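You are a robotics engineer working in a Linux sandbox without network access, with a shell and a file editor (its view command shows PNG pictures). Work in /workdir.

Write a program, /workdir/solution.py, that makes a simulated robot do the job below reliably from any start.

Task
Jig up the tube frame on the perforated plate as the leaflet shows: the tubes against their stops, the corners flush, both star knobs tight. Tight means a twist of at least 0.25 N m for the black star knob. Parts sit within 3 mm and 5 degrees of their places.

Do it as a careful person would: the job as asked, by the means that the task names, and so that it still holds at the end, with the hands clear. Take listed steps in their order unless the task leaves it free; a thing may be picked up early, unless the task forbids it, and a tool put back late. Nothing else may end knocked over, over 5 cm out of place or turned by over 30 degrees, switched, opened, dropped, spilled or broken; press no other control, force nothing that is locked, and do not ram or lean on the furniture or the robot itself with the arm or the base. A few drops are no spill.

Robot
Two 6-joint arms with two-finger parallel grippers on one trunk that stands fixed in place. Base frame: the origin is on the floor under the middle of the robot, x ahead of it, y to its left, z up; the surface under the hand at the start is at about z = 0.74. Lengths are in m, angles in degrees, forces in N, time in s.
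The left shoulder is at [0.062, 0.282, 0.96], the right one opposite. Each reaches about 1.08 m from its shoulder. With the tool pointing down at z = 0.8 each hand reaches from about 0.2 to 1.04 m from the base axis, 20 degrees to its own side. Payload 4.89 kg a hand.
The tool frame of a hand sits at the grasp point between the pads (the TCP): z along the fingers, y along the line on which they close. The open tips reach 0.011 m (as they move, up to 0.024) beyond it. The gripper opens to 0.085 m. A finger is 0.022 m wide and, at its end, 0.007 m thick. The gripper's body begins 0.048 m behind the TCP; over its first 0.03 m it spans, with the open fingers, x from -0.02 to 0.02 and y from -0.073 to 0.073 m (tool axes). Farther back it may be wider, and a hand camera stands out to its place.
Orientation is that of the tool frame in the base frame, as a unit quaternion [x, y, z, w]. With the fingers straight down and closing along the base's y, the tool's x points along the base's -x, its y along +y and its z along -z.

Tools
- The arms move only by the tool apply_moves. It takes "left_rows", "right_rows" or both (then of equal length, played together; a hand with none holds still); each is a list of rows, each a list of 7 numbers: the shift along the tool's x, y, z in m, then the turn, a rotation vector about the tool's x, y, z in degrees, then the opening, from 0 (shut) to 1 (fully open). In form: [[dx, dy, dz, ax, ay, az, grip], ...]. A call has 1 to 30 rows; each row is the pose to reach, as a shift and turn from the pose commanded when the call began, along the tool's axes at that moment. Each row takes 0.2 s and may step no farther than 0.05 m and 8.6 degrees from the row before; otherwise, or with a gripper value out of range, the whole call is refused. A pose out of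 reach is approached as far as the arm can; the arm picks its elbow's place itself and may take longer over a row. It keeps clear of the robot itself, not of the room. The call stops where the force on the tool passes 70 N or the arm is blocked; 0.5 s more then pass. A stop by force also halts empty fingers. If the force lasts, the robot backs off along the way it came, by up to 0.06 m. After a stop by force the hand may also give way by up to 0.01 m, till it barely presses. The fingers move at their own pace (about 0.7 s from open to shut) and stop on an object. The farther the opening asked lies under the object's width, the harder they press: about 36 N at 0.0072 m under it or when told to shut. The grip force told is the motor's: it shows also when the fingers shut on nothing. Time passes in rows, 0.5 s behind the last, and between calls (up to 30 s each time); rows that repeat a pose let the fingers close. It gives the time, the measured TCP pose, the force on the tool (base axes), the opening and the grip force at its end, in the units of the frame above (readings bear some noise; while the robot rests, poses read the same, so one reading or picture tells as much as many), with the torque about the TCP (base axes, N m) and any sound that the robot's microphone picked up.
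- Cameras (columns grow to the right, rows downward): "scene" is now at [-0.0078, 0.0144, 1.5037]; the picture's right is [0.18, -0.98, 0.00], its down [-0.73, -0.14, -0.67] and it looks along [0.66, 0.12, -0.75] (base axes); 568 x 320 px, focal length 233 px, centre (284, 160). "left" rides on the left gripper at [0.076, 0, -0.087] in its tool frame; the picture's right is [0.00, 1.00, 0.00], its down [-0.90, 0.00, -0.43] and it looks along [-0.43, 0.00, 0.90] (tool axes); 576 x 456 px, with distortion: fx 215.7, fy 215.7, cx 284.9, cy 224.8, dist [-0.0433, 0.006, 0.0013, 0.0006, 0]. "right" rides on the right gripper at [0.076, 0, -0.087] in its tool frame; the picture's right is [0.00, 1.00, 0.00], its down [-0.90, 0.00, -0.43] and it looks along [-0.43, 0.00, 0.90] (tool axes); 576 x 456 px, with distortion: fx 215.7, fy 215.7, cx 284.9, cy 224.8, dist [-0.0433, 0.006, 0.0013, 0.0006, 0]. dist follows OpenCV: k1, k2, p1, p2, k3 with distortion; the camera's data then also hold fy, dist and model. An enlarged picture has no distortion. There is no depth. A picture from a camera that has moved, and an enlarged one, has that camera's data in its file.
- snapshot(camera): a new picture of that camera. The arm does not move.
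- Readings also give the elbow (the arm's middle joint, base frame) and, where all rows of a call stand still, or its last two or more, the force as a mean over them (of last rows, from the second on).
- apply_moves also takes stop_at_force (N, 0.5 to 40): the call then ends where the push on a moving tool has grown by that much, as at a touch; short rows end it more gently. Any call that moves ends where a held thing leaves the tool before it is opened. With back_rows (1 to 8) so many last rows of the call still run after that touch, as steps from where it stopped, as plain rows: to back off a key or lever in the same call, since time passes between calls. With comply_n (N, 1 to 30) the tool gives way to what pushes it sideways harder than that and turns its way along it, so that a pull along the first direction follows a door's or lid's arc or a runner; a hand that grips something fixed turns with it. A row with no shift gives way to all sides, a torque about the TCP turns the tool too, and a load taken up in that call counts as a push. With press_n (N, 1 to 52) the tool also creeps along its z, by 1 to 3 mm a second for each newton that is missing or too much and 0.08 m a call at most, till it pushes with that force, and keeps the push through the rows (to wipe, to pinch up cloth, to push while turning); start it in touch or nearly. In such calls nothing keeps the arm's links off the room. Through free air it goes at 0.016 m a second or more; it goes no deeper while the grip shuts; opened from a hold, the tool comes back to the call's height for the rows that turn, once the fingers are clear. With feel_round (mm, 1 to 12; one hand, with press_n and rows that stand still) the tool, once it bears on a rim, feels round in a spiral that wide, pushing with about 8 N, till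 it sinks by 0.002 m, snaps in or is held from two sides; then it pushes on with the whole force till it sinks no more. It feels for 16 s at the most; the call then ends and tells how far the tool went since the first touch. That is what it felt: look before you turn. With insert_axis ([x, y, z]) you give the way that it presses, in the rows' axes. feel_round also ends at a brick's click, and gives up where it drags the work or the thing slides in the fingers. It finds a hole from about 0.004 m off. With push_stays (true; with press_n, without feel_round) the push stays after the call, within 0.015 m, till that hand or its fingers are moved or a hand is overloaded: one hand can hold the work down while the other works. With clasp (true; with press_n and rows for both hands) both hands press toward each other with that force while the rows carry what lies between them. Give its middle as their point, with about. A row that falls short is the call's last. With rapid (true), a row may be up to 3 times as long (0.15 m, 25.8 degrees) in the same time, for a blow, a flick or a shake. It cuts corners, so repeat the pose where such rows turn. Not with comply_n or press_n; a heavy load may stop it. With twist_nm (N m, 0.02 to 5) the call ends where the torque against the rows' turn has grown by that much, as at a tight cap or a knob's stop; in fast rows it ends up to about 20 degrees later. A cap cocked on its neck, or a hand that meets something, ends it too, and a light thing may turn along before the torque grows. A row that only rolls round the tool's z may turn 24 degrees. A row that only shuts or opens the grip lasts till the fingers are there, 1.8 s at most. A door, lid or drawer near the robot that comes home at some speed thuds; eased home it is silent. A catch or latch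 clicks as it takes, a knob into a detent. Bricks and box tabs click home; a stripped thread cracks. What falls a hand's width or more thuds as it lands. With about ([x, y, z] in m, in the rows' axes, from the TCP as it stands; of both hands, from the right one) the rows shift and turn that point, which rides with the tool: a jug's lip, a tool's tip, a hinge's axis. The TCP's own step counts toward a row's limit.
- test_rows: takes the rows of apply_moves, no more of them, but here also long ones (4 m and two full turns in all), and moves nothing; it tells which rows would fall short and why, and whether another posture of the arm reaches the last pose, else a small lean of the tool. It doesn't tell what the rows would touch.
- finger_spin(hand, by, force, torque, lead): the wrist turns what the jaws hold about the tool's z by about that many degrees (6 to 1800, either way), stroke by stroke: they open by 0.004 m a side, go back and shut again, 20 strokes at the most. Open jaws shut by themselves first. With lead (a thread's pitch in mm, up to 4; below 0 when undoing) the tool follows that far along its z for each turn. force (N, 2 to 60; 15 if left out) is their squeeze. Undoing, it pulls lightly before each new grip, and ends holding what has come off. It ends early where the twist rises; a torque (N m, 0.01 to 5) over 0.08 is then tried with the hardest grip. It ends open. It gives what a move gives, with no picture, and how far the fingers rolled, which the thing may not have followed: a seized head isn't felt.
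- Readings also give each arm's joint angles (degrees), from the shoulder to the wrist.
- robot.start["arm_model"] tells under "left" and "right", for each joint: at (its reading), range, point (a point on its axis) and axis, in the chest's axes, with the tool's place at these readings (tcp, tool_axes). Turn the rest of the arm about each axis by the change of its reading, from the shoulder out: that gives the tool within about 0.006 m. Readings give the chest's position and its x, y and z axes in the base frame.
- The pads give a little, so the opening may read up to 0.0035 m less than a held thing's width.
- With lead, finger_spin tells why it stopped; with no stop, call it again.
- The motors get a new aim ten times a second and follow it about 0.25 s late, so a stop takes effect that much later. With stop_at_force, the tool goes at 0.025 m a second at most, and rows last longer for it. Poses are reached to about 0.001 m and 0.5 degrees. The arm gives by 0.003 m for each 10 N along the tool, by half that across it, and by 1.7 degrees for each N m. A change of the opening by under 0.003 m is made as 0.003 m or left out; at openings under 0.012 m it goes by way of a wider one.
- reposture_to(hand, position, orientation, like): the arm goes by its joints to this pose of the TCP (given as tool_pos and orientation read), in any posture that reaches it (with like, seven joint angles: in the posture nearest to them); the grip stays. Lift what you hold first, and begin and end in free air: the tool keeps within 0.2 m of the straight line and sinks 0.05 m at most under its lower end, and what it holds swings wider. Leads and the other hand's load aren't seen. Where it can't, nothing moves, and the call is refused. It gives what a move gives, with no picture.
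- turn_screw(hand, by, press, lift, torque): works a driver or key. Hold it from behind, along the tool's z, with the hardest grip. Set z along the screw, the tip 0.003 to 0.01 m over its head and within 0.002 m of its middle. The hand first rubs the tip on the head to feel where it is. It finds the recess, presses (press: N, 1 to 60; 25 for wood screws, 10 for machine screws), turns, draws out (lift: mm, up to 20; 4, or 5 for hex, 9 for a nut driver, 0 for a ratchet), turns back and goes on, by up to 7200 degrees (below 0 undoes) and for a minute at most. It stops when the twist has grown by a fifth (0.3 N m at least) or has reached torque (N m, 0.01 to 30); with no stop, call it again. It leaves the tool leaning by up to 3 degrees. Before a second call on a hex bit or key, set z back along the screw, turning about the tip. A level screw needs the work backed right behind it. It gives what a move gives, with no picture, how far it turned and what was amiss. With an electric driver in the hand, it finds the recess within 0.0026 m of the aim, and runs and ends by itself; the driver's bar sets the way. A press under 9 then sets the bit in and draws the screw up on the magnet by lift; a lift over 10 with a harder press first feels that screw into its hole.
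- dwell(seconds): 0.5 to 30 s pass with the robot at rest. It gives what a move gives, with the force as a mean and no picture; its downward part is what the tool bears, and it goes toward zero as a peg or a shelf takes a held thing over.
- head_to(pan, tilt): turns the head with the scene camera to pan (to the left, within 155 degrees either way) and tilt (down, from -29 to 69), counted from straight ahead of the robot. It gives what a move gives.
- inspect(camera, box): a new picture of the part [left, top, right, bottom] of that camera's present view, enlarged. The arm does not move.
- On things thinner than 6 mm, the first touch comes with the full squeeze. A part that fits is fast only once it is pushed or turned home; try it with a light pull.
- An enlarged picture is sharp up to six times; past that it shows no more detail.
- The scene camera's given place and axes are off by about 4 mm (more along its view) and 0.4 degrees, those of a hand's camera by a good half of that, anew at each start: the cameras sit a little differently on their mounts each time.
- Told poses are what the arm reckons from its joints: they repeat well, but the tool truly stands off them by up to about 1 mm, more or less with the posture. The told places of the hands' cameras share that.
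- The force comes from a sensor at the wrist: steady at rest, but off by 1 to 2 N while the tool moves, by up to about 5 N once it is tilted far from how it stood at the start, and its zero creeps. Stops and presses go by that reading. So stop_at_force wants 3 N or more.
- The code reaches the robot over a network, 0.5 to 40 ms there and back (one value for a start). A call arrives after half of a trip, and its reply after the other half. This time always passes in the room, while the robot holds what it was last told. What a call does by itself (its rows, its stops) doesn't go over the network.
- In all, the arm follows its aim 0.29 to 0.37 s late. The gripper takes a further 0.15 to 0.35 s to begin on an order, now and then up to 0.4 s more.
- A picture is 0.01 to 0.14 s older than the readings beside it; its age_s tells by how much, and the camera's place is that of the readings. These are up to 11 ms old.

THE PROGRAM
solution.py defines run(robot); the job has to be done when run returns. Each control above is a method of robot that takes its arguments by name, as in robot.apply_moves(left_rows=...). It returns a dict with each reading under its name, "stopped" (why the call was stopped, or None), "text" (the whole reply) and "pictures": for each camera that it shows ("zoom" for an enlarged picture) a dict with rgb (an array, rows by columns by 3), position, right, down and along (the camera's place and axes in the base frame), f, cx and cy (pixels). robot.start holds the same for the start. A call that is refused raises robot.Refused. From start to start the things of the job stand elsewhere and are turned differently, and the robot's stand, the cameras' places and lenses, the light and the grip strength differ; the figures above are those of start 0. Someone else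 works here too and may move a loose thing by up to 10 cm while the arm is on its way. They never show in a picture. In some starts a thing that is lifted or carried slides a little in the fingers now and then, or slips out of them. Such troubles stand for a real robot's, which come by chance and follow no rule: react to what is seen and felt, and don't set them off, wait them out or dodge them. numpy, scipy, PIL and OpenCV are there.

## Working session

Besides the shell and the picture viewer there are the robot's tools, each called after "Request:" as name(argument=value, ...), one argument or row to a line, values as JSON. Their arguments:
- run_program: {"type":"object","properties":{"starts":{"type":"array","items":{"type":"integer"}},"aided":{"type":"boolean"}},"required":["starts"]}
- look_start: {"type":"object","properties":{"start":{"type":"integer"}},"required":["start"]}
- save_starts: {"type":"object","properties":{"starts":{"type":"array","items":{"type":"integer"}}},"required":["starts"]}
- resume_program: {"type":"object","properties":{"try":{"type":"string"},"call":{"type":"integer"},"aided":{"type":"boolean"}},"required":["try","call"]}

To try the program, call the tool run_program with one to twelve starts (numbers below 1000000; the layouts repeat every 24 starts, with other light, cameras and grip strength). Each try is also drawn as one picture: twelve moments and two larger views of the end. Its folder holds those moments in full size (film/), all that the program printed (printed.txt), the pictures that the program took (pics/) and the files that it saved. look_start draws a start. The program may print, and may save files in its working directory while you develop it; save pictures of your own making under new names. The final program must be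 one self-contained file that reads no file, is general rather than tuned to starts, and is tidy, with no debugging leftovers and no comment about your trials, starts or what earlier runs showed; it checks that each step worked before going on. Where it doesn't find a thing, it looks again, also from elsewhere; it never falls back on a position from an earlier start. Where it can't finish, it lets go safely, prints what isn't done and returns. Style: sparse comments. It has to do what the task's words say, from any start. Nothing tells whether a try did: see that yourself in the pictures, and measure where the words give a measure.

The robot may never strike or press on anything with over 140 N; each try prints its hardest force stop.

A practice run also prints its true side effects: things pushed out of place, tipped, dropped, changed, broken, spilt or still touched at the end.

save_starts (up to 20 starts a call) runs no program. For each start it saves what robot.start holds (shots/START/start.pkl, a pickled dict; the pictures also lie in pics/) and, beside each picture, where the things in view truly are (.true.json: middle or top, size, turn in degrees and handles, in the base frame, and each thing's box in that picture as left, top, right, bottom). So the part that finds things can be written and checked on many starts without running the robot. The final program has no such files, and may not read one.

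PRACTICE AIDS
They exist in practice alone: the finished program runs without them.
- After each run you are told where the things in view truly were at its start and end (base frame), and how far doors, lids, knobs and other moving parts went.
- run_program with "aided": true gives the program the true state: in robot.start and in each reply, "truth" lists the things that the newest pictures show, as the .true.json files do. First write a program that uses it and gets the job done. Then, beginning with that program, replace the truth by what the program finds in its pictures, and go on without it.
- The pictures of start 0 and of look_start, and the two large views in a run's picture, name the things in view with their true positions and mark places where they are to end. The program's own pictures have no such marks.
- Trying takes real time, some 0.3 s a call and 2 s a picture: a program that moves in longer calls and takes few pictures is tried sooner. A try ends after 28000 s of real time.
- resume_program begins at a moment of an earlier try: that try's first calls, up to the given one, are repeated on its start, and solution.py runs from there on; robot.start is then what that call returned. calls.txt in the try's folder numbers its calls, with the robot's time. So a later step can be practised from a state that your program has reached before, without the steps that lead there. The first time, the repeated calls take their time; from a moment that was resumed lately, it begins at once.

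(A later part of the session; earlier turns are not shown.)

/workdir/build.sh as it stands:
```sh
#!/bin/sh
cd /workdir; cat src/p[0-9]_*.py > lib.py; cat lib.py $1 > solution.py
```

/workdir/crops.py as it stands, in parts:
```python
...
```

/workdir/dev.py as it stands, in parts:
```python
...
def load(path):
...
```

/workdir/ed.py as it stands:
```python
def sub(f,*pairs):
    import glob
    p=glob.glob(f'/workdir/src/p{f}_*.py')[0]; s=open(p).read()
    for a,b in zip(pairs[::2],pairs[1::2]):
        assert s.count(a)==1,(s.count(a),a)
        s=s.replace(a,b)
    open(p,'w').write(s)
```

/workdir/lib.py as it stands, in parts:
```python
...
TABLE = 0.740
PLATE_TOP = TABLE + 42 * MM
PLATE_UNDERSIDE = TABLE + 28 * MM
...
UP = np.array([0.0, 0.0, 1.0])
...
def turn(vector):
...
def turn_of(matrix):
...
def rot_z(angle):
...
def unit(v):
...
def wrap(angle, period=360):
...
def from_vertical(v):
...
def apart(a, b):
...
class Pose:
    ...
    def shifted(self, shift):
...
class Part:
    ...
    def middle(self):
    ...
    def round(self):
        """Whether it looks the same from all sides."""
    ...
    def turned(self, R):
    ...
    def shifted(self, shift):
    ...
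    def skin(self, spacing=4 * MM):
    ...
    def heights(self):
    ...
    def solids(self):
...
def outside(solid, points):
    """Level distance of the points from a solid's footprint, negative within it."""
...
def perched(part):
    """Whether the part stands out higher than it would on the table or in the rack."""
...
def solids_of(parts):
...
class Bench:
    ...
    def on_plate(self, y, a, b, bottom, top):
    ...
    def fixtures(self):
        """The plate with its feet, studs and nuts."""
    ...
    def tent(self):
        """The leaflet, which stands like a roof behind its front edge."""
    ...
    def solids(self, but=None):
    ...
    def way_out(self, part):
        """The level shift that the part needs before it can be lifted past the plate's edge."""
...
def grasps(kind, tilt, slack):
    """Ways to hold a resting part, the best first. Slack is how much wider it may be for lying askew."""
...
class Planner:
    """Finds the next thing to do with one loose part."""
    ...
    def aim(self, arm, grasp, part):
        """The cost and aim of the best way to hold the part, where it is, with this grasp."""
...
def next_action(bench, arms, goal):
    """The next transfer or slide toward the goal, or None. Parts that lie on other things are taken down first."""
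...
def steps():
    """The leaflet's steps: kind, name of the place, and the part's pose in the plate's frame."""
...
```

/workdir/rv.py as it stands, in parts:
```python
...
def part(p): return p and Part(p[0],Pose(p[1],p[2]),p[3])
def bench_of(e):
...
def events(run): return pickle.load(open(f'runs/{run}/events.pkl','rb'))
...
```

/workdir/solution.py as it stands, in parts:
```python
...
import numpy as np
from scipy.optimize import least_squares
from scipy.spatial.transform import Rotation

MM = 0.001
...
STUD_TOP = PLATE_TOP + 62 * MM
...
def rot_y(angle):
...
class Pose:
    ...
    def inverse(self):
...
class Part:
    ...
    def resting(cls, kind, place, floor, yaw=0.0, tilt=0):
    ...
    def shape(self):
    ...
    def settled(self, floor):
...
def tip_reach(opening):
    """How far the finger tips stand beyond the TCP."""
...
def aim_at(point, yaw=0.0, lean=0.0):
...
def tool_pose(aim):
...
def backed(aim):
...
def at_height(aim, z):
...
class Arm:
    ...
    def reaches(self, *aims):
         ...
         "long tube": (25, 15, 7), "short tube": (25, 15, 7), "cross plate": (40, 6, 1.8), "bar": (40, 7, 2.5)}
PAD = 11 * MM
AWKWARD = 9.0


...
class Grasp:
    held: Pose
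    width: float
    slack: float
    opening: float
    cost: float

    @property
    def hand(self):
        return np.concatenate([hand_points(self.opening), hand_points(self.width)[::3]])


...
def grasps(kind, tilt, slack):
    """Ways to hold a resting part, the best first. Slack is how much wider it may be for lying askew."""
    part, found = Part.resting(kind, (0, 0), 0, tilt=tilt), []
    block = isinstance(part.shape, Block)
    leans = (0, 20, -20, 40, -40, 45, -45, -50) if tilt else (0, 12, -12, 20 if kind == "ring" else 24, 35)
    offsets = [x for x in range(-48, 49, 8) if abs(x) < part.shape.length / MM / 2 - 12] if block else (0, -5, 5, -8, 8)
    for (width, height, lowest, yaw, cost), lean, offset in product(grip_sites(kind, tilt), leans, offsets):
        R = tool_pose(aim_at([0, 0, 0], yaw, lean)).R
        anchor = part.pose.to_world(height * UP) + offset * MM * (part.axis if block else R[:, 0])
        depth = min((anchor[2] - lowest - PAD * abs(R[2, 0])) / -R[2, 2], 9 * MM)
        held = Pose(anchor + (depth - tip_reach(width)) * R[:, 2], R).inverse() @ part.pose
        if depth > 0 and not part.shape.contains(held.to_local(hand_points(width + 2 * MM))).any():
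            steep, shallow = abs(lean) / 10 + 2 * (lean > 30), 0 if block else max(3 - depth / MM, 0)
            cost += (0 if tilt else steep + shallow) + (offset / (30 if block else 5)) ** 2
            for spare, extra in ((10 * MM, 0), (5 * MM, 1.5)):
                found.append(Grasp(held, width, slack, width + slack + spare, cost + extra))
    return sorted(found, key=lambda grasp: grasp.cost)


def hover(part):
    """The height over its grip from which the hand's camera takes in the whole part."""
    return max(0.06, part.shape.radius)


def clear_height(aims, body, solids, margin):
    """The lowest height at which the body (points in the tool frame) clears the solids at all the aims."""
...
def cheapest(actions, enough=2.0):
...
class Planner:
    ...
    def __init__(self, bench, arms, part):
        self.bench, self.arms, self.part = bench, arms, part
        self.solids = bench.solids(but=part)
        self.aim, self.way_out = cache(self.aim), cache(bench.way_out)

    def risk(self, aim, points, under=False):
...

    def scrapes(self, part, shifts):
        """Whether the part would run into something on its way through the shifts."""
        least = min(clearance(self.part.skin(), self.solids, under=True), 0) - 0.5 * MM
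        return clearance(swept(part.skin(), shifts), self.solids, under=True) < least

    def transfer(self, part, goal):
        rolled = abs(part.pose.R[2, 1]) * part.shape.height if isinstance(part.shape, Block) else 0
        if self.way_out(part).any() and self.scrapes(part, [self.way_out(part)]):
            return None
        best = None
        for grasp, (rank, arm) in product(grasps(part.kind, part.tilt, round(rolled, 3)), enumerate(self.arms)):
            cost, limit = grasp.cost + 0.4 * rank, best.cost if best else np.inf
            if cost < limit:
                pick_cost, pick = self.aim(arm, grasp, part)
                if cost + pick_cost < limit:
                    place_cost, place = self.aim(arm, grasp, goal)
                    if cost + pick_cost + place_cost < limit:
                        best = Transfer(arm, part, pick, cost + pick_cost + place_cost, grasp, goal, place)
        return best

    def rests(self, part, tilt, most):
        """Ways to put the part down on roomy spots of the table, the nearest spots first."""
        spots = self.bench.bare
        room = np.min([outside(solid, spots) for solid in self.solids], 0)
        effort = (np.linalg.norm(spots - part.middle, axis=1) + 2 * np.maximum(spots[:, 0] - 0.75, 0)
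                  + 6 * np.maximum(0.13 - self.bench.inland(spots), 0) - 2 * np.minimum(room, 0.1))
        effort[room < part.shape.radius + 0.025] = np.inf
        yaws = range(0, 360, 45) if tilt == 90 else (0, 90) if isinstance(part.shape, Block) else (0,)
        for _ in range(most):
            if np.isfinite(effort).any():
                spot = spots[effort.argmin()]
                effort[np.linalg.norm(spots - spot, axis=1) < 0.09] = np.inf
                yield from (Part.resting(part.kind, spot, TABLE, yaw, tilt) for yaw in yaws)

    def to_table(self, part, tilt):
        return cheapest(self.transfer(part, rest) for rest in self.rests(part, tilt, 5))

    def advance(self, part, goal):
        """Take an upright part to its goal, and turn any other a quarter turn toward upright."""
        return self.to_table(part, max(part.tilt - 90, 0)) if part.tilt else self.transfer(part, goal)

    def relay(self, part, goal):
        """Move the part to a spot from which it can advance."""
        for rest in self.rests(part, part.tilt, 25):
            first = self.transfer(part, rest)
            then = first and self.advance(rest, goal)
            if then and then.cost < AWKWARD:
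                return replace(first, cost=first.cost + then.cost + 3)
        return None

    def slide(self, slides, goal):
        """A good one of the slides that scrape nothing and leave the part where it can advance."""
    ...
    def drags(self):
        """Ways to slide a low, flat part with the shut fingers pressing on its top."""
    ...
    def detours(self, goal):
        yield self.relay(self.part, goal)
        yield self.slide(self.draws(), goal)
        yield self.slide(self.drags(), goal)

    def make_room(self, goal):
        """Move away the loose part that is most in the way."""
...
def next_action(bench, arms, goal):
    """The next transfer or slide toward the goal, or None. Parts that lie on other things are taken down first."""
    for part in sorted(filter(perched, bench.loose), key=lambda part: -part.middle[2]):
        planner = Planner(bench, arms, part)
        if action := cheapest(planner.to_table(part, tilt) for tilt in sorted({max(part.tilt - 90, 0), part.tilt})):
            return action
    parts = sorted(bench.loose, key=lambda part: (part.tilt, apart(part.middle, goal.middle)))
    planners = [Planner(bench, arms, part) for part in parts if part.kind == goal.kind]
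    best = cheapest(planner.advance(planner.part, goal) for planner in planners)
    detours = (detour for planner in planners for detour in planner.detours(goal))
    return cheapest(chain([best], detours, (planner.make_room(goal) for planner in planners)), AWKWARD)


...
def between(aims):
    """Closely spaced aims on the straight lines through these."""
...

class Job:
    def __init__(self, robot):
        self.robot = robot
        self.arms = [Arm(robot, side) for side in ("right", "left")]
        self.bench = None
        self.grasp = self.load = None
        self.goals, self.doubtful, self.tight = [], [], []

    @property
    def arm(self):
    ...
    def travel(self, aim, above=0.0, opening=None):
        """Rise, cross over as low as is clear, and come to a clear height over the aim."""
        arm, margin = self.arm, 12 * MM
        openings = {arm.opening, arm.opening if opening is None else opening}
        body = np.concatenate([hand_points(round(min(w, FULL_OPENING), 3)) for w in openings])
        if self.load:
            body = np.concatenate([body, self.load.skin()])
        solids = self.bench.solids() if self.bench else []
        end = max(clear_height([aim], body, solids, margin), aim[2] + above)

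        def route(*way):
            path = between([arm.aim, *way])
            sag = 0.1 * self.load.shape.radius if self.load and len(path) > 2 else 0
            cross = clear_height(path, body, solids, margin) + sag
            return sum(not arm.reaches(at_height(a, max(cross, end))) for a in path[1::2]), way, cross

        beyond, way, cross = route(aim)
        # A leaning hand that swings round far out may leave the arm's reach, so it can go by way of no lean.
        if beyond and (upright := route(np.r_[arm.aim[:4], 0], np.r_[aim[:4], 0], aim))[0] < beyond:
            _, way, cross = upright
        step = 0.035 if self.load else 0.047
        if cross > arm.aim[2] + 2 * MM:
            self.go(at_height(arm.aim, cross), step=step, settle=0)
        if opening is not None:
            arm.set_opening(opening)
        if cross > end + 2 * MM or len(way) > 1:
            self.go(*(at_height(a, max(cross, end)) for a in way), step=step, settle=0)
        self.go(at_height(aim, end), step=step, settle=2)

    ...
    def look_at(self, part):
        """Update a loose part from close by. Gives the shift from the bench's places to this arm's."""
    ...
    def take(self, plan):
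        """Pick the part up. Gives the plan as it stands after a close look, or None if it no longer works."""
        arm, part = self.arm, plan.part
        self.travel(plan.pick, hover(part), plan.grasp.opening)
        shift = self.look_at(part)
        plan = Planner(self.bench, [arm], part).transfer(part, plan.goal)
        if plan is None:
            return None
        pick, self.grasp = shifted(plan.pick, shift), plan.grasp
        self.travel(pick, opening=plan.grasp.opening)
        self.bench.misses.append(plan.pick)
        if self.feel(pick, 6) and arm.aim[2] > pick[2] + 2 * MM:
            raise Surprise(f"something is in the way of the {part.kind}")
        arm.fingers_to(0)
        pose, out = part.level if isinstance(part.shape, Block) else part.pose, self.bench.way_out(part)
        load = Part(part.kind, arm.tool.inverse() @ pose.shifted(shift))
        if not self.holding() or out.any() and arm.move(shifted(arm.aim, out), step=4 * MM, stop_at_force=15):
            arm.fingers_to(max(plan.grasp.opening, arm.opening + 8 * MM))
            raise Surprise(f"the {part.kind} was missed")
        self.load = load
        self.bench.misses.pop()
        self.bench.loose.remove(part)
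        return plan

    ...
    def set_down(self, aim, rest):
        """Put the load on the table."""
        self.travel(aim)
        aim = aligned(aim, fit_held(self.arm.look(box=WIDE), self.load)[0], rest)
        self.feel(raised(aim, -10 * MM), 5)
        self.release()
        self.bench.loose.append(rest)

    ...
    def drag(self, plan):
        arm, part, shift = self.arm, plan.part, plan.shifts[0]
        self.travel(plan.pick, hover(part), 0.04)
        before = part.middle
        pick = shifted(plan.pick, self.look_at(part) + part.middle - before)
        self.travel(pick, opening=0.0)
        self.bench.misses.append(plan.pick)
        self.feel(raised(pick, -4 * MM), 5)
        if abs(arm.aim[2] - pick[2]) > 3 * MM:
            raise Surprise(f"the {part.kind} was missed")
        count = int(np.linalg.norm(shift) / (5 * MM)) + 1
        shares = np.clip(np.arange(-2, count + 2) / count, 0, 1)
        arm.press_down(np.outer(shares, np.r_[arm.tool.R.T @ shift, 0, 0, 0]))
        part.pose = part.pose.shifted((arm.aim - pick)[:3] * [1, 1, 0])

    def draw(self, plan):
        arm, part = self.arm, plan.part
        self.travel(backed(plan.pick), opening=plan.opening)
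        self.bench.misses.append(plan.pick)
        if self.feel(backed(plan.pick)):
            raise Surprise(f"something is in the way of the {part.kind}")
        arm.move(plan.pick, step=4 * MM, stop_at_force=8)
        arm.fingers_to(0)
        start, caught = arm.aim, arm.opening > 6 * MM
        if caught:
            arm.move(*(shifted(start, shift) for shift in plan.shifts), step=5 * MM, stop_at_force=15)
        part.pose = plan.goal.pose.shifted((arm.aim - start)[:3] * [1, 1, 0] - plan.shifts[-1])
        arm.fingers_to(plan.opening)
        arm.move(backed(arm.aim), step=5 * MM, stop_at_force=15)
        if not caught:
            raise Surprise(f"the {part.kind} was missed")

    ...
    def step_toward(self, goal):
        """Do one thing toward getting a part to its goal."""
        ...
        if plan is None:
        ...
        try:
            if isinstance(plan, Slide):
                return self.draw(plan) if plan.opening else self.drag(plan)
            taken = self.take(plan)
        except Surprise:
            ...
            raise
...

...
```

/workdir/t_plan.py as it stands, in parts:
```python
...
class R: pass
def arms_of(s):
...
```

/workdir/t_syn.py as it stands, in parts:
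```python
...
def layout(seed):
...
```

View /workdir/v/b.png

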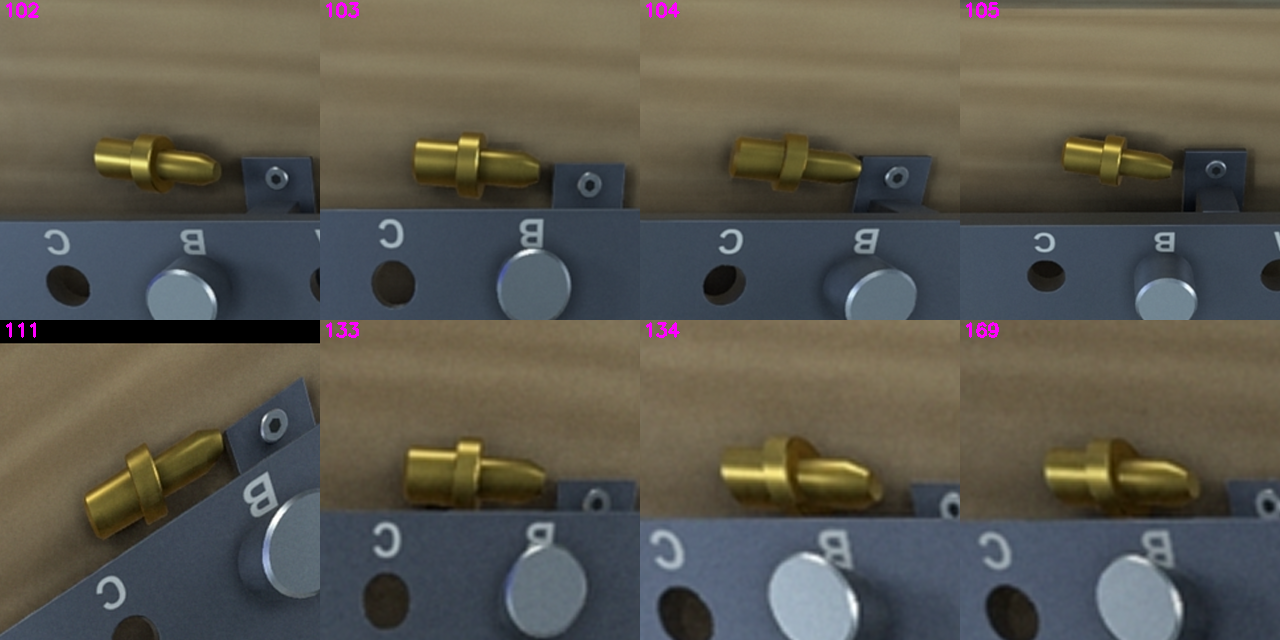

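View /workdir/v/a.png

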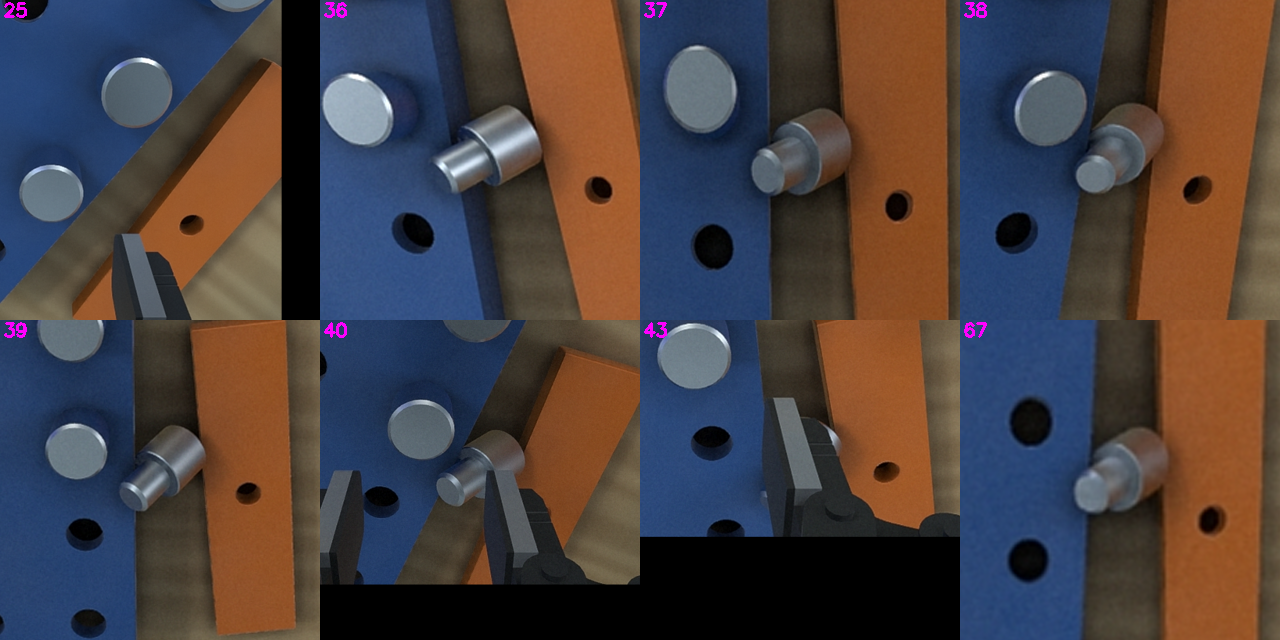

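```bash
cd /workdir && sh build.sh && cat > t_60.py <<'E'
from rv import *
from t_plan import arms_of, play
import time
E=events('037_start60'); e=[e for e in E if e['what']=='step_toward'][-1]
B=bench_of(e); arms=arms_of(12); goal=part(e['args'])
p=[p for p in B.loose if p.kind=='stop'][0]
print(p.middle,p.tilt,from_vertical(p.pose.R[:,2]),p.bearing,p.heights(),perched(p),p.round)
pl=Planner(B,arms,p)
for g in grasps('stop',p.tilt,0.0)[:80]:
    c=[pl.aim(a,g,p)[0] for a in arms]
    if np.isfinite(c).any(): print(round(g.cost,1),g.width,g.opening,g.held.p.round(4),turn_of(g.held.R).round(),np.round(c,1))
print(len(grasps('stop',p.tilt,0.0)))
print('way_out',B.way_out(p))
E
python t_60.py; ls shots
```

```text
0
1
10
11
14
2
3
4
5
6
7
8
9Traceback (most recent call last):
  File "/workdir/t_60.py", line 5, in <module>
    B=bench_of(e); arms=arms_of(12); goal=part(e['args'])
                        ~~~~~~~^^^^
  File "/workdir/t_plan.py", line 5, in arms_of
    r=R();r.start=pickle.load(open(f'shots/{s}/start.pkl','rb')); return [Arm(r,'left'),Arm(r,'right')]
                              ~~~~^^^^^^^^^^^^^^^^^^^^^^^^^^^^^
FileNotFoundError: [Errno 2] No such file or directory: 'shots/12/start.pkl'
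```

```bash
cd /workdir && sed -i 's/arms_of(12)/arms_of(0)/' t_60.py && python t_60.py
```

```text
[0.63823623 0.26385269 0.76299092] 180 139.74322274492314 116.9536552746254 (np.float64(0.739655967696522), np.float64(0.7832262933259576)) False False
80
way_out [0. 0. 0.]
```

```bash
cd /workdir && cat x_inject.py inj.sh; cat x_drop.py | head -70; cat slips.py; python -c "import mujoco" ; python -c "import pybullet"; nproc
```

```text
# ======== development: let parts go on the way, and skip a step that fails
_run2 = run
def run(robot):
    rng = np.random.default_rng(int(sum(robot.start["left_tool_pos"]) * 1e4 + robot.start["pictures"]["left"]["rgb"].mean() * 100) + SEED)
    S = dict(arm=None, done=set(), n=0)
    fit, play, proceed = Job.fit_in, Arm.play, Job.proceed
    def _fit(self, aim, goal):
        k = self.goals.index(goal); S["job"] = self
        if k not in S["done"] and S["n"] < MOST:
            S["done"].add(k)
            if rng.random() < CHANCE.get(goal.kind, .3): S["arm"] = self.arm; S["late"] = rng.random() < LATE; S["share"] = rng.uniform(.3, 1) if not S["late"] else rng.uniform(0, .9)
        try: return fit(self, aim, goal)
        finally: S["arm"] = None
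    def _play(self, rows, **o):
        if S["arm"] is self and not o:
            job = S["job"]; P = np.array([self.tool.to_world(np.array(r[:3])) for r in rows])
            moving = np.linalg.norm(np.diff(np.vstack([self.tool.p, P])[:, :2], axis=0), axis=1) > .004
            near = np.flatnonzero(moving) if S["late"] else np.arange(len(P))
            if len(near):
                k = near[int(S["share"] * len(near))]; S["arm"] = None; S["n"] += 1
                g = min((self.opening + .012) / FULL_OPENING, 1)
                R = [[float(v) for v in r] + [float(self.grip if i < k else g)] for i, r in enumerate(rows[:k + 2])]
                self.grip = g
                self.read(robot.apply_moves(**{self.side + "_rows": R}))
                kind = job.load.kind; job.load = None
                raise Surprise(f"DROPPED {kind} at {((P[k] - [*job.bench.plate.p[:2], TABLE]) * 1e3).round().astype(int)}")
        return play(self, rows, **o)
    def _proceed(self, goal):
        if self.goals.index(goal) >= UNTIL: raise Unfinished("dev end")
        try: proceed(self, goal); S["bad"] = 0
        except Surprise as e:
            S["bad"] = S.get("bad", 0) + 1
            if S["bad"] < 3 or "within reach" not in str(e): raise
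            print("SKIP", goal.kind); S["bad"] = 0
            self.bench.placed.append(goal); self.tight.append(goal)
            if not self.bench.missing(goal.kind) >= 0: self.bench.loose.remove([p for p in self.bench.loose if p.kind == goal.kind][0])
    Job.fit_in, Arm.play, Job.proceed = _fit, _play, _proceed
    _run2(robot)
#!/bin/sh
# inj.sh "SEED=0;MOST=9;LATE=.3;UNTIL=99;CHANCE={}"
cd /workdir; cat src/p[0-9]_*.py > lib.py; (cat lib.py x_debug.py x_inject.py; echo "$1") > solution.py


# ======== development logging only
import pickle as _pickle, time as _time
_run = run
def run(robot):
    log = open("log.txt", "w"); views = []
    def P(*a):
        print(*a, file=log, flush=True)
    np.set_printoptions(precision=4, suppress=True, linewidth=200)
    play, look = Arm.play, Arm.look
    def _play(self, rows, **o):
        r = play(self, rows, **o)
        P(f"  t{r['t']:.1f} {self.side[0]} n{len(rows)} {o or ''} aim {self.aim[:3]} {self.aim[3:].round(1)} w{self.opening*1e3:.1f} F{self.force.round(1)} T{self.torque.round(2)}", r["stopped"] or "", r.get("sound") or "")
        if "feel_round" in o or "twist_nm" in o: P("     ", [l for l in r["text"].splitlines() if not l.startswith(("left_", "right_", "chest", "head", "t:"))])
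        return r
    def _look(self, *a, **k):
        v = look(self, *a, **k); v.n = len(views)
        w = copy.copy(v); w.rgb = v.rgb.astype(np.uint8); w.free = v.free > 0; w.frame = None; w.tensors = {}; w.colours = {}
        views.append(dict(state={k: (x.p, x.R) if isinstance(x, Pose) else x for k, x in w.__dict__.items()}, side=self.side, t=self.reply["t"]))
        P(f"  look #{v.n}")
        return v
    Arm.play, Arm.look = _play, _look
    def show(x):
        if isinstance(x, Part): return f"<{x.kind} {x.middle} yaw{x.pose.yaw:.1f} t{x.tilt} m{x.merit:.2f}>"
        if isinstance(x, Pose): return f"<{x.p} {turn_of(x.R).round(1)}>"
        if isinstance(x, Transfer): return f"[{x.arm.side} {show(x.part)} pick{x.pick} place{x.place} open{x.grasp.opening:.3f} c{x.cost:.1f}]"
        if isinstance(x, View): return f"#{x.n}"
        return str(x) if isinstance(x, (str, float, int, bool, np.ndarray, np.bool_, type(None))) else type(x).__name__
    def note(kind, v, **k): views[v.n].setdefault("notes", []).append(dict(what=kind, **k))
    def wrap_(name):
        f = getattr(Job, name)
        def g(self, *a, **k):
            P(name, *map(show, a))
            try: r = f(self, *a, **k)
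            except Exception as e:
                P(" !", name, repr(e)); raise
            if r is not None: P(" ->", name, show(r))
            if name == "survey":
                P("   missing", self.bench.missing(), "plate", show(self.bench.plate)); [P("   ", show(p)) for p in self.bench.loose]
            if name == "as_seen": note("target", a[0], part=r.kind, pose=(r.pose.p, r.pose.R), goal=(a[1].pose.p, a[1].pose.R), plate=(self.bench.plate.p, self.bench.plate.R))
            return r
        setattr(Job, name, g)
    for n in "survey install take look_at as_seen insert set_down fit_in push check empty_hand tighten".split(): wrap_(n)
    G = globals(); fh, cf = G["fit_held"], G["confirmed"]
    def _fh(view, load):
        r = fh(view, load); d = r.p - load.pose.p
        P("   held", load.kind, "d", (d * 1e3).round(2), "turn", turn_of(r.R @ load.pose.R.T).round(1))
        note("held", view, part=load.kind, before=(load.pose.p, load.pose.R), pose=(r.p, r.R)); return r
    def _cf(view, part, span):
        r = cf(view, part, span)
        if view.camera.p[2] < 1.08:
            P("   confirmed", show(r), "d", None if r is None else ((r.middle - part.middle) * 1e3).round(2))
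            note("confirm", view, part=part.kind, before=(part.pose.p, part.pose.R), pose=r and (r.pose.p, r.pose.R))
        return r
    G["fit_held"], G["confirmed"] = _fh, _cf
    try: _run(robot)
    finally: _pickle.dump(views, open("views.pkl", "wb"))


# ======== development: let parts go on the way
STARTS={(0.5839, 0.1474): 3, (0.5678, 0.1765): 8, (0.595, 0.2545): 5, (0.5581, 0.2426): 9, (0.624, 0.2288): 2, (0.5318, 0.1767): 11, (0.6786, 0.3174): 6, (0.6317, 0.2357): 7, (0.6077, 0.294): 0, (0.5373, 0.1596): 10, (0.5631, 0.2182): 4, (0.6095, 0.0901): 1}
FIRST={0:3,1:6,2:8,3:9,4:10,5:11,6:12,7:13,8:15,9:16,10:17,11:8}
_run2=run
def run(robot):
    s=STARTS.get(tuple(robot.start['left_tool_pos'][:2]),0); rng=np.random.default_rng(s+SEED)
    S=dict(arm=None,done=set(),job=None); data=[]
    fit,play,look,survey,install=Job.fit_in,Arm.play,Arm.look,Job.survey,Job.install
    insp=robot.inspect; last={}
    def _fit(self,aim,goal):
import sys,re,glob
import numpy as np
for f in sorted(sum((glob.glob(f'runs/{r}_start*/log.txt') for r in sys.argv[1:]),[])):
    L=open(f).read().splitlines(); n=0
    for i,l in enumerate(L):
        if l.startswith(' -> take ['): n+=1; kind=re.search(r'<([a-z ]+) \[',l)[1]; t0,p0=last
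        m=re.match(r"  t(\S+) \w n(\d+).* aim \[(.*?)\]",l)
        if m:
            last=(float(m[1]),np.array(m[3].split(),float))
            if 'held thing left' in l: print(f[5:-8],'carry',n,kind,'dt',round(last[0]-t0,1),'from',p0,'d',((last[1]-p0)*1e3).round(),re.search(r'row \d+',l)[0],'of',m[2])
        if l.startswith('   held'):
            v=np.array(re.findall(r'-?\d+\.\d*',l),float)
            if abs(v[:3]).max()>2 or abs(v[3:]).max()>3: print('     slide?',f[5:-8],'carry',n,l.strip())
    print(f[5:-8],'carries',n)
2Traceback (most recent call last):
  File "<string>", line 1, in <module>
    import pybullet
ModuleNotFoundError: No module named 'pybullet'
```

```bash
cd /workdir && python -c "import mujoco; print(mujoco.__version__)"
```

```text
3.10.0
```

```bash
cd /workdir && cat > phys.py <<'E'
"""my own rough physics of the bench, for landing poses of dropped parts"""
import mujoco
from t_syn import *
def quat(R): x,y,z,w=Rotation.from_matrix(R).as_quat(); return f"{w} {x} {y} {z}"
def v3(p): return " ".join(f"{x:.5f}" for x in p)
def geoms(p):
    s=p.shape
    if isinstance(s,Block):
        a,b,h=s.length/2,s.width/2,s.height/2
        return f'<geom type="box" size="{a} {b} {h}" pos="0 0 {h}" density="{2300 if "tube" in p.kind else 5000}"/>'
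    return "".join(f'<geom type="cylinder" size="{r} {(z1-z0)/2}" pos="0 0 {(z0+z1)/2}" density="{1500 if p.kind=="knob" else 7800}"/>' for r,_,z0,z1 in s.solids)
def fixed(solid):
    f,a,b,top=solid; h=(top-f.p[2])/2; c=f.p+[0,0,h]
    return f'<geom type="cylinder" size="{a} {h}" pos="{v3(c)}"/>' if b is None else f'<geom type="box" size="{a} {b} {h}" pos="{v3(c)}" quat="{quat(f.R)}"/>'
def settle(B,part,vel,spin,rng,T=3.0):
    """moves part and the loose parts near it; returns False if something fell off"""
    lo,hi=B.corners; c=(lo+hi)/2; h=(hi-lo)/2
    S=B.fixtures()+[B.on_plate(s*125,125,6,TABLE,PLATE_UNDERSIDE) for s in (1,-1)]+B.rack.solids()+B.tent()[::3]
    still=[p for p in B.loose if p is not part and (apart(p.middle,part.middle)>.3 or p.kind in('stop',) and abs(p.heights()[1]-.786)<.001)]
    S+=solids_of(B.placed+still); free=[part]+[p for p in B.loose if p is not part and p not in still]
    xml=f'<mujoco><option timestep="0.002" cone="elliptic" integrator="implicitfast"/><default><geom condim="6" friction="0.35 0.002 {rng.choice([.00005,.0001,.0002])}" solref="0.006 {rng.choice([1,1,.6])}"/></default><worldbody><geom type="box" size="{h[0]} {h[1]} .02" pos="{c[0]} {c[1]} {TABLE-.02}"/>'
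    xml+="".join(map(fixed,S))+"".join(f'<body pos="{v3(p.pose.p)}" quat="{quat(p.pose.R)}"><freejoint/>{geoms(p)}</body>' for p in free)+'</worldbody></mujoco>'
    m=mujoco.MjModel.from_xml_string(xml); d=mujoco.MjData(m); d.qvel[:3]=vel; d.qvel[3:6]=spin
    for k in range(int(T/.2)):
        mujoco.mj_step(m,d,100)
        if d.qpos[2]<.6 or abs(d.qvel).max()<.02: break
    for k,p in enumerate(free):
        q=d.qpos[7*k:7*k+7]; pose=Pose(q[:3],Rotation.from_quat(q[[4,5,6,3]]).as_matrix())
        if p is part or np.linalg.norm(pose.p-p.pose.p)>.0007:
            p.pose=pose
            if isinstance(p.shape,Block):
                opts=[p.turned(pose.R@turn([a,0,0])) for a in (range(0,360,90) if 'tube' in p.kind else (0,180))]
                p.pose=max(opts,key=lambda o:o.pose.R[2,2]).pose
            elif p.kind=='ring' and pose.R[2,2]<0: p.pose=p.turned(pose.R@turn([180,0,0])).pose
    return all(p.middle[2]>.7 for p in free)
def dropped(seed,late=.3):
    rng=np.random.default_rng(seed+7*10**6); s,B=layout(seed//4); G=[Part(k,B.plate@pose) for k,_,pose in steps()]
    n=int(rng.integers(len(G)))
    for k,g in enumerate(G[:n+1]):
        src=min([p for p in B.loose if p.kind==g.kind],key=lambda p:(p.tilt,apart(p.middle,g.middle)))
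        if k<n: B.loose.remove(src)
    B.placed=G[:n]; g=G[n]; start=src.middle
    cross=PLATE_TOP+.074-src.heights()[0]; vel=rng.normal(0,.03,3)
    if rng.random()<late:
        f=rng.uniform(0,1); src.pose=src.pose.shifted((g.middle-start)*[f,f,0]+UP*cross); vel+=.17*unit((g.middle-start)*[1,1,0])
        if isinstance(src.shape,Block): src.pose=src.turned(rot_z(f*wrap(g.bearing-src.bearing,180))@src.pose.R).pose
    else: src.pose=src.pose.shifted(UP*cross*rng.uniform(.3,1)); vel+=UP*.1
    ok=settle(B,src,vel,rng.normal(0,1.5 if isinstance(src.shape,Block) else 4,3),rng)
    return s,B,G,n,src,start,ok
def rel(B,p): return ((p-[*B.plate.p[:2],TABLE])*1e3).round().astype(int)
def describe(B,p): return f"{p.kind} {rel(B,p.middle)} t{from_vertical(p.pose.R[:,2]):.0f} b{p.bearing:.0f}"+(f" roll{np.degrees(np.arcsin(p.pose.R[2,1])):.0f}" if isinstance(p.shape,Block) else "")
if __name__=="__main__":
    from collections import defaultdict
    D=defaultdict(list); T=time.time()
    for seed in range(int(sys.argv[1]),int(sys.argv[2])):
        try: s,B,G,n,p,start,ok=dropped(seed)
        except ValueError: continue
        t=from_vertical(p.pose.R[:,2])
        D[p.kind].append((not ok,min(apart(p.middle,start),.3) if ok else np.nan,ok and abs(t-p.tilt)>15,ok and perched(p),ok and outside(B.slab,p.middle)<0 and p.middle[2]<PLATE_UNDERSIDE))
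    for k,v in D.items(): v=np.array(v,float); print(k,len(v),'off %.2f dist %.3f askew %.2f perched %.2f under %.2f'%(v[:,0].mean(),np.nanmedian(v[:,1]),*v[:,2:].mean(0)))
    print(time.time()-T)
E
python phys.py 0 300
```

```text
knob 22 off 0.14 dist 0.062 askew 0.14 perched 0.14 under 0.00
stop 89 off 0.12 dist 0.068 askew 0.01 perched 0.48 under 0.02
bar 30 off 0.00 dist 0.005 askew 0.03 perched 0.10 under 0.00
long tube 43 off 0.00 dist 0.009 askew 0.09 perched 0.21 under 0.00
ring 45 off 0.00 dist 0.011 askew 0.04 perched 0.11 under 0.00
short tube 28 off 0.00 dist 0.008 askew 0.21 perched 0.21 under 0.00
cross plate 10 off 0.00 dist 0.005 askew 0.00 perched 0.00 under 0.00
pin 33 off 0.12 dist 0.046 askew 0.00 perched 0.09 under 0.06
38.29100275039673
```

```bash
cd /workdir && sed -i 's/\[.00005,.0001,.0002\]/[.0002,.0004,.0008]/' phys.py && cat > t_drop.py <<'E'
from phys import *
def recover(B,arms,goal,row,rng):
    for k in range(9):
        t=time.time();a=next_action(B,arms,goal);t=time.time()-t
        if a is None: row.append(f'NONE({t:.0f}s)');return False
        if arms[0] is not a.arm: arms.reverse()
        B.loose.remove(a.part)
        if isinstance(a,Slide): row.append(f'{"DRAW" if a.opening else "DRAG"} {a.part.kind} c{a.cost:.1f} {t:.0f}s;');B.loose.append(a.goal);continue
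        shifty=getattr(a,'grasps',None) not in (None,globals().get('usual_grasps'))
        if a.cost>5 or a.goal is not goal or t>4: row.append(f'{"PLUCK " if shifty else ""}{a.part.kind}{a.part.tilt or ""}{"" if a.goal is goal else " VIA"} c{a.cost:.1f} {t:.0f}s;')
        if a.goal is goal:
            B.placed.append(goal);return True
        B.loose.append(a.goal)
        if shifty and not settle(B,a.goal,0,0,rng): row.append('FELL'); return False
    row.append('LOOP'); return False
def one(seed):
    try: s,B,G,n,p,start,ok=dropped(seed)
    except ValueError: return
    if not ok: print('OFF',seed,p.kind,rel(B,start),flush=True); return
    row=[]; T=time.time(); arms=arms_of(s); text=describe(B,p)
    if min(outside(x,p.skin(.01)).min() for x in B.solids(but=p))>.03 and p.middle[0]<.9: print('easy',seed,text); return
    for g in G[n:]:
        if g.kind==p.kind and ok: ok=recover(B,arms,g,row,np.random.default_rng(seed))
    print('ok ' if ok else 'BAD',seed,B.plate.p[:2],n,text,f'{time.time()-T:.0f}s',*row,flush=True)
if __name__=="__main__":
    for seed in (range(int(sys.argv[1]),int(sys.argv[2])) if sys.argv[1]!='-' else map(int,sys.argv[2:])): one(seed)
E
export OMP_NUM_THREADS=1 OPENBLAS_NUM_THREADS=1
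(timeout 550 python t_drop.py 0 400 > v/d0.txt 2>&1 &); timeout 550 python t_drop.py 400 800 > v/d1.txt 2>&1; sleep 5; cat v/d0.txt v/d1.txt | cut -d' ' -f1 | sort | uniq -c; grep -h BAD v/d[01].txt | cut -c1-200
```

```text
     11 BAD
      9 OFF
     84 easy
    206 ok
BAD 54 [0.845 0.1  ] 17 knob [161 196  16] t45 b96 1s NONE(1s)
BAD 108 [ 0.795 -0.05 ] 6 pin [149 -84  11] t90 b-117 1s NONE(1s)
BAD 403 [ 0.795 -0.1  ] 17 knob [246 300  16] t45 b50 0s NONE(0s)
BAD 428 [0.795 0.15 ] 13 bar [ 32 190  18] t41 b-175 roll-41 0s NONE(0s)
BAD 432 [0.795 0.15 ] 18 knob [263 205  16] t45 b-157 0s NONE(0s)
BAD 465 [0.645 0.05 ] 0 stop [-35 154  12] t90 b13 6s NONE(6s)
BAD 519 [ 0.695 -0.05 ] 17 knob [ 34 154  58] t45 b90 1s NONE(1s)
BAD 525 [ 0.795 -0.05 ] 8 long tube [ 43 -50  58] t21 b-69 roll21 5s NONE(2s)
BAD 534 [ 0.845 -0.1  ] 16 ring [ 19 309  14] t90 b-98 8s NONE(8s)
BAD 564 [0.795 0.1  ] 6 pin [154  20  11] t90 b-165 1s NONE(1s)
BAD 583 [ 0.795 -0.1  ] 6 pin [199  41  11] t90 b-55 1s NONE(1s)
```

```bash
cd /workdir && python - <<'E'
from ed import sub
sub(5,
'''    opening: float
    cost: float

    @property
    def hand(self):''','''    opening: float
    cost: float
    makeshift: bool = False

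    @property
    def hand(self):''',
'''def hover(part):''','''def makeshift_grasps(part):
    """Any pinch on the part as it lies, with the pads on opposite sides of it. Skew fingers turn it square."""
    skin, found = part.skin(2 * MM) - part.middle, []
    offsets = np.arange(-3, 4) * max(6 * MM, part.shape.radius / 4)
    skews = (0,) if part.round or isinstance(part.shape, Block) else (0, 20, -20, 40, -40)
    for yaw, lean in product(part.bearing + np.arange(0, 360, 90), (0, 20, -20, 40, -40)):
        frames = [tool_pose(aim_at(part.middle, yaw + skew, lean)) for skew in skews]
        x, y, z = np.moveaxis([skin @ frame.R for frame in frames], -1, 0)
        for offset, tip in product(offsets, np.arange(-18, 13, 3) * MM):
            inset = np.minimum(PAD - abs(x - offset), tip - z)
            inner, outer = inset[0] > 1.5 * MM, inset > -1.5 * MM
            if not inner.any() or np.ptp(y[0, outer[0]]) > np.ptp(y[0, inner]) + 0.5 * MM or tip - z.min() > 0.038:
                continue
            middle, width = (y[0, inner].min() + y[0, inner].max()) / 2, np.ptp(y[0, inner])
            left, right = (inner & (side * (y[0] - middle) > width / 2 - 0.5 * MM) for side in (1, -1))
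            touches = np.c_[x[0], z[0]]
            if not 8 * MM < width < 0.06 or cdist(touches[left], touches[right]).min() > width / 4:
                continue
            bite = min(inset[0, left].max(), inset[0, right].max()) / MM
            lever = np.linalg.norm(touches[left | right].mean(0)) / max(10 * MM, part.shape.radius / 4)
            for k, frame in enumerate(frames):
                held = (frame @ Pose([offset, middle, tip - tip_reach(width)])).inverse() @ part.level
                span = round(2 * abs(y[k, outer[k]] - middle).max(initial=width / 2), 3)
                cost = 2 + max(5 - bite, 0) + lever + abs(skews[k]) / 15 + abs(lean) / 40
                found += [Grasp(held, round(width, 3), 0, span + spare, cost + extra, True) for spare, extra in SPARES]
    return sorted(found, key=lambda grasp: grasp.cost)


def hover(part):''',
'''            for spare, extra in ((10 * MM, 0), (5 * MM, 1.5)):
                found.append(Grasp(held, width, slack, width + slack + spare, cost + extra))
''','''            found += [Grasp(held, width, slack, width + slack + spare, cost + extra) for spare, extra in SPARES]
''',
'''PAD = 11 * MM
''','''PAD = 11 * MM
SPARES = ((10 * MM, 0), (5 * MM, 1.5))  # room between the open fingers and the part, and its cost
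''',
'''    def transfer(self, part, goal):
        rolled = abs(part.pose.R[2, 1]) * part.shape.height if isinstance(part.shape, Block) else 0
        if self.way_out(part).any() and self.scrapes(part, [self.way_out(part)]):
            return None
        best = None
        for grasp, (rank, arm) in product(grasps(part.kind, part.tilt, round(rolled, 3)), enumerate(self.arms)):
''','''    def transfer(self, part, goal, makeshift=False):
        rolled = abs(part.pose.R[2, 1]) * part.shape.height if isinstance(part.shape, Block) else 0
        if self.way_out(part).any() and self.scrapes(part, [self.way_out(part)]):
            return None
        best, options = None, self.makeshifts() if makeshift else grasps(part.kind, part.tilt, round(rolled, 3))
        for grasp, (rank, arm) in product(options, enumerate(self.arms)):
''',
'''        self.aim, self.way_out = cache(self.aim), cache(bench.way_out)
''','''        self.aim, self.makeshifts, self.way_out = cache(self.aim), cache(self.makeshifts), cache(bench.way_out)
''',
'''    def scrapes(self, part, shifts):''','''    def makeshifts(self):
        """The best of the makeshift grasps that there is room for."""
        def fits(grasp):
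            return any(np.isfinite(self.aim(arm, grasp, self.part)[0]) for arm in self.arms)

        return list(islice(filter(fits, makeshift_grasps(self.part)), 40))

    def scrapes(self, part, shifts):''',
'''    def rests(self, part, tilt, most):
        """Ways to put the part down on roomy spots of the table, the nearest spots first."""
''','''    def spots(self, part, most):
        """Roomy spots of the table, the nearest first."""
''',
'''        yaws = range(0, 360, 45) if tilt == 90 else (0, 90) if isinstance(part.shape, Block) else (0,)
        for _ in range(most):
            if np.isfinite(effort).any():
                spot = spots[effort.argmin()]
                effort[np.linalg.norm(spots - spot, axis=1) < 0.09] = np.inf
                yield from (Part.resting(part.kind, spot, TABLE, yaw, tilt) for yaw in yaws)
''','''        for _ in range(most):
            if np.isfinite(effort).any():
                spot = spots[effort.argmin()]
                effort[np.linalg.norm(spots - spot, axis=1) < 0.09] = np.inf
                yield spot

    def rests(self, part, tilt, most):
        yaws = range(0, 360, 45) if tilt == 90 else (0, 90) if isinstance(part.shape, Block) else (0,)
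        return (Part.resting(part.kind, spot, TABLE, yaw, tilt) for spot, yaw in product(self.spots(part, most), yaws))

    def plucks(self):
        """Ways to take the part into the open by a makeshift grasp, turned toward an attitude in which it rests."""
        part = self.part
        askew = np.clip(from_vertical(part.settled(TABLE).axis) - from_vertical(part.axis), -45, 45)
        for spot, pitch, yaw in product(self.spots(part, 12), (askew, 0), range(0, 360, 45)):
            rest = part.turned(rot_z(yaw) @ rot_y(pitch) @ rot_z(-part.bearing) @ part.pose.R)
            rest = rest.shifted([*(spot - part.middle)[:2], TABLE - rest.heights()[0]])
            yield self.transfer(part, rest, makeshift=True)
''',
'''    def relay(self, part, goal):
        """Move the part to a spot from which it can advance."""
        for rest in self.rests(part, part.tilt, 25):
            first = self.transfer(part, rest)
            then = first and self.advance(rest, goal)
            if then and then.cost < AWKWARD:
                return replace(first, cost=first.cost + then.cost + 3)
        return None
''','''    def leading_on(self, transfers, goal):
        """The first of the transfers to the table after which the part can advance."""
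        for first in filter(None, transfers):
            then = self.advance(first.goal.settled(TABLE), goal)
            if then and then.cost < AWKWARD:
                return replace(first, cost=first.cost + then.cost + 3)
        return None

    def relay(self, part, goal):
        return self.leading_on((self.transfer(part, rest) for rest in self.rests(part, part.tilt, 25)), goal)
''',
'''        yield self.slide(self.drags(), goal)
''','''        yield self.slide(self.drags(), goal)
        yield self.leading_on(self.plucks(), goal)
''',
'''        if action := cheapest(planner.to_table(part, tilt) for tilt in sorted({max(part.tilt - 90, 0), part.tilt})):
            return action
''','''        usual = cheapest(planner.to_table(part, tilt) for tilt in sorted({max(part.tilt - 90, 0), part.tilt}))
        if action := cheapest(chain([usual], islice(filter(None, planner.plucks()), 4)), AWKWARD):
            return action
''')
sub(1,'''from scipy.optimize import least_squares
''','''from scipy.optimize import least_squares
from scipy.spatial.distance import cdist
''')
sub(6,
'''class Job:
''','''Route = namedtuple("Route", "cost way height")


def ways(start, end):
    """The aims on the way to the end: straight there, with no lean on the way, or round a corner."""
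    yield [end]
    yield [np.r_[start[:4], 0], np.r_[end[:4], 0], end]
    aside = unit(np.cross(UP, (end - start)[:3]))
    for distance, side, share in product((0.06, 0.12, 0.2), (1, -1), (0.3, 0.7)):
        yield [shifted(start + share * (end - start), side * distance * aside), end]


class Job:
''',
'''        """Rise, cross over as low as is clear, and come to a clear height over the aim."""''',
'''        """Rise, cross over within reach and as low as is clear, and come to a clear height over the aim."""''',
'''        def route(*way):
            path = between([arm.aim, *way])
            sag = 0.1 * self.load.shape.radius if self.load and len(path) > 2 else 0
            cross = clear_height(path, body, solids, margin) + sag
            return sum(not arm.reaches(at_height(a, max(cross, end))) for a in path[1::2]), way, cross

        beyond, way, cross = route(aim)
        # A leaning hand that swings round far out may leave the arm's reach, so it can go by way of no lean.
        if beyond and (upright := route(np.r_[arm.aim[:4], 0], np.r_[aim[:4], 0], aim))[0] < beyond:
            _, way, cross = upright
''','''        def route(way):
            path = between([arm.aim, *way])
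            sag = 0.1 * self.load.shape.radius if self.load and len(path) > 2 else 0
            height = clear_height(path, body, solids, margin) + sag
            beyond = sum(not arm.reaches(at_height(a, max(height, end))) for a in path[1::2])
            lofty = max(height - max(end, arm.aim[2], STUD_TOP + 0.07), 0) if self.load else 0
            return Route(beyond + lofty + 0.02 * (len(way) > 1), way, height)

        _, way, cross = cheapest(map(route, ways(arm.aim, aim)), 0.03)
''',
'''        arm, part = self.arm, plan.part
        self.travel(plan.pick, hover(part), plan.grasp.opening)
        shift = self.look_at(part)
        plan = Planner(self.bench, [arm], part).transfer(part, plan.goal)
        if plan is None:
            return None
        pick, self.grasp = shifted(plan.pick, shift), plan.grasp
        self.travel(pick, opening=plan.grasp.opening)
        self.bench.misses.append(plan.pick)
''','''        arm, part, misses = self.arm, plan.part, self.bench.misses
        misses.append(plan.pick)
        self.travel(plan.pick, hover(part), plan.grasp.opening)
        shift = self.look_at(part)
        misses.pop()
        plan = Planner(self.bench, [arm], part).transfer(part, plan.goal, plan.grasp.makeshift)
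        if plan is None:
            return None
        pick, self.grasp = shifted(plan.pick, shift), plan.grasp
        misses.append(plan.pick)
        self.travel(pick, opening=plan.grasp.opening)
''',
'''        self.bench.misses.pop()
        self.bench.loose.remove(part)''','''        misses.pop()
        self.bench.loose.remove(part)''',
'''        self.bench.loose.append(rest)''','''        self.bench.loose.append(rest.settled(TABLE))''',
'''        self.travel(plan.pick, hover(part), 0.04)
        before''','''        before''',
'''        self.travel(pick, opening=0.0)
        self.bench.misses.append(plan.pick)
''','''        self.travel(pick, opening=0.0)
''',
'''        arm, part, shift = self.arm, plan.part, plan.shifts[0]
''','''        arm, part, shift = self.arm, plan.part, plan.shifts[0]
        self.travel(plan.pick, hover(part), 0.04)
''',
'''        self.travel(backed(plan.pick), opening=plan.opening)
        self.bench.misses.append(plan.pick)
''','''        self.travel(backed(plan.pick), opening=plan.opening)
''',
'''            if isinstance(plan, Slide):
                return''','''            if isinstance(plan, Slide):
                self.bench.misses.append(plan.pick)
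                return''')
E
sh build.sh; awk 'length>120' solution.py
sed -i "s/shifty=getattr.*/shifty=a.grasp.makeshift/" t_drop.py
cat > t_60.py <<'E'
from t_drop import *
import rv
E=rv.events('037_start60'); e=[e for e in E if e['what']=='step_toward'][-1]
B=rv.bench_of(e); arms=arms_of(0); goal=rv.part(e['args']); row=[]
p=[p for p in B.loose if p.kind=='stop'][0]
t=time.time(); print(len(makeshift_grasps(p)),time.time()-t)
a=next_action(B,arms,goal); print(a and (a.pick.round(4),a.place.round(4),a.grasp.width,a.grasp.opening,a.grasp.cost,a.cost,describe(B,a.goal)))
print(recover(B,arms,goal,row,np.random.default_rng(0)),*row)
B=rv.bench_of(e); G=[Part(k,B.plate@pose) for k,_,pose in steps()]; B.placed=G[:7]
B.loose=[p for p in B.loose if p.kind not in('stop','pin')]+[Part.resting('pin',np.array([.555,.031]),TABLE,88,90)]; row=[]
a=next_action(B,arms,G[7]); print(a and (a.pick.round(4),a.place.round(4),a.grasp.width,a.grasp.opening,a.grasp.cost,a.cost,describe(B,a.goal)))
print(recover(B,arms,G[7],row,np.random.default_rng(0)),*row)
E
export OMP_NUM_THREADS=1 OPENBLAS_NUM_THREADS=1; python t_60.py & python t_drop.py - 54 108 403 428 432 465 519 525 534 564 583; wait
```

```text
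ok  54 [0.845 0.1  ] 17 knob [161 196  16] t45 b96 4s PLUCK knob50 VIA c7.0 2s; knob50 VIA c0.0 0s;
2980 0.13140583038330078
(array([  0.6437,   0.2532,   0.793 , -63.0463,   0.    ]), array([ 0.6346,  0.3688,  0.7906,  7.5389, 40.2568]), np.float64(0.015), np.float64(0.025), np.float64(3.630863070232661), np.float64(6.827021871425913), 'stop [-50 420  20] t180 b-0')
True PLUCK stop180 VIA c6.8 2s; stop180 VIA c0.0 0s; stop90 VIA c0.0 0s;
(array([ 0.549 ,  0.0312,  0.772 , -2.    ,  0.    ]), array([  0.6447,   0.3761,   0.772 , -90.    ,   0.    ]), np.float64(0.048), np.float64(0.058), np.float64(2.576176886336396), np.float64(6.157163986742111), 'pin [-50 420  11] t90 b-0')
True PLUCK pin90 VIA c6.2 7s; pin90 VIA c0.0 0s;
ok  108 [ 0.795 -0.05 ] 6 pin [149 -84  11] t90 b-117 33s PLUCK pin90 VIA c23.8 32s; pin90 VIA c4.2 1s;
ok  403 [ 0.795 -0.1  ] 17 knob [246 300  16] t45 b50 3s PLUCK knob50 VIA c7.9 1s; knob50 VIA c0.0 0s;
BAD 428 [0.795 0.15 ] 13 bar [ 32 190  18] t41 b-175 roll-41 3s NONE(3s)
ok  432 [0.795 0.15 ] 18 knob [263 205  16] t45 b-157 6s PLUCK knob50 VIA c9.7 6s; knob50 VIA c0.0 0s;
BAD 465 [0.645 0.05 ] 0 stop [-35 154  12] t90 b13 128s NONE(127s)
ok  519 [ 0.695 -0.05 ] 17 knob [ 34 154  58] t45 b90 6s PLUCK knob50 VIA c5.8 6s; knob50 VIA c0.0 0s;
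BAD 525 [ 0.795 -0.05 ] 8 long tube [ 43 -50  58] t21 b-69 roll21 7s long tube c4.7 4s; NONE(3s)
ok  534 [ 0.845 -0.1  ] 16 ring [ 19 309  14] t90 b-98 12s PLUCK ring VIA c5.9 8s; PLUCK ring VIA c3.2 1s; ring VIA c8.1 3s; ring c5.1 1s;
ok  564 [0.795 0.1  ] 6 pin [154  20  11] t90 b-165 13s PLUCK pin90 VIA c8.5 12s; pin90 VIA c0.8 0s;
ok  583 [ 0.795 -0.1  ] 6 pin [199  41  11] t90 b-55 14s PLUCK pin90 VIA c10.8 14s; pin90 VIA c0.4 0s;
```

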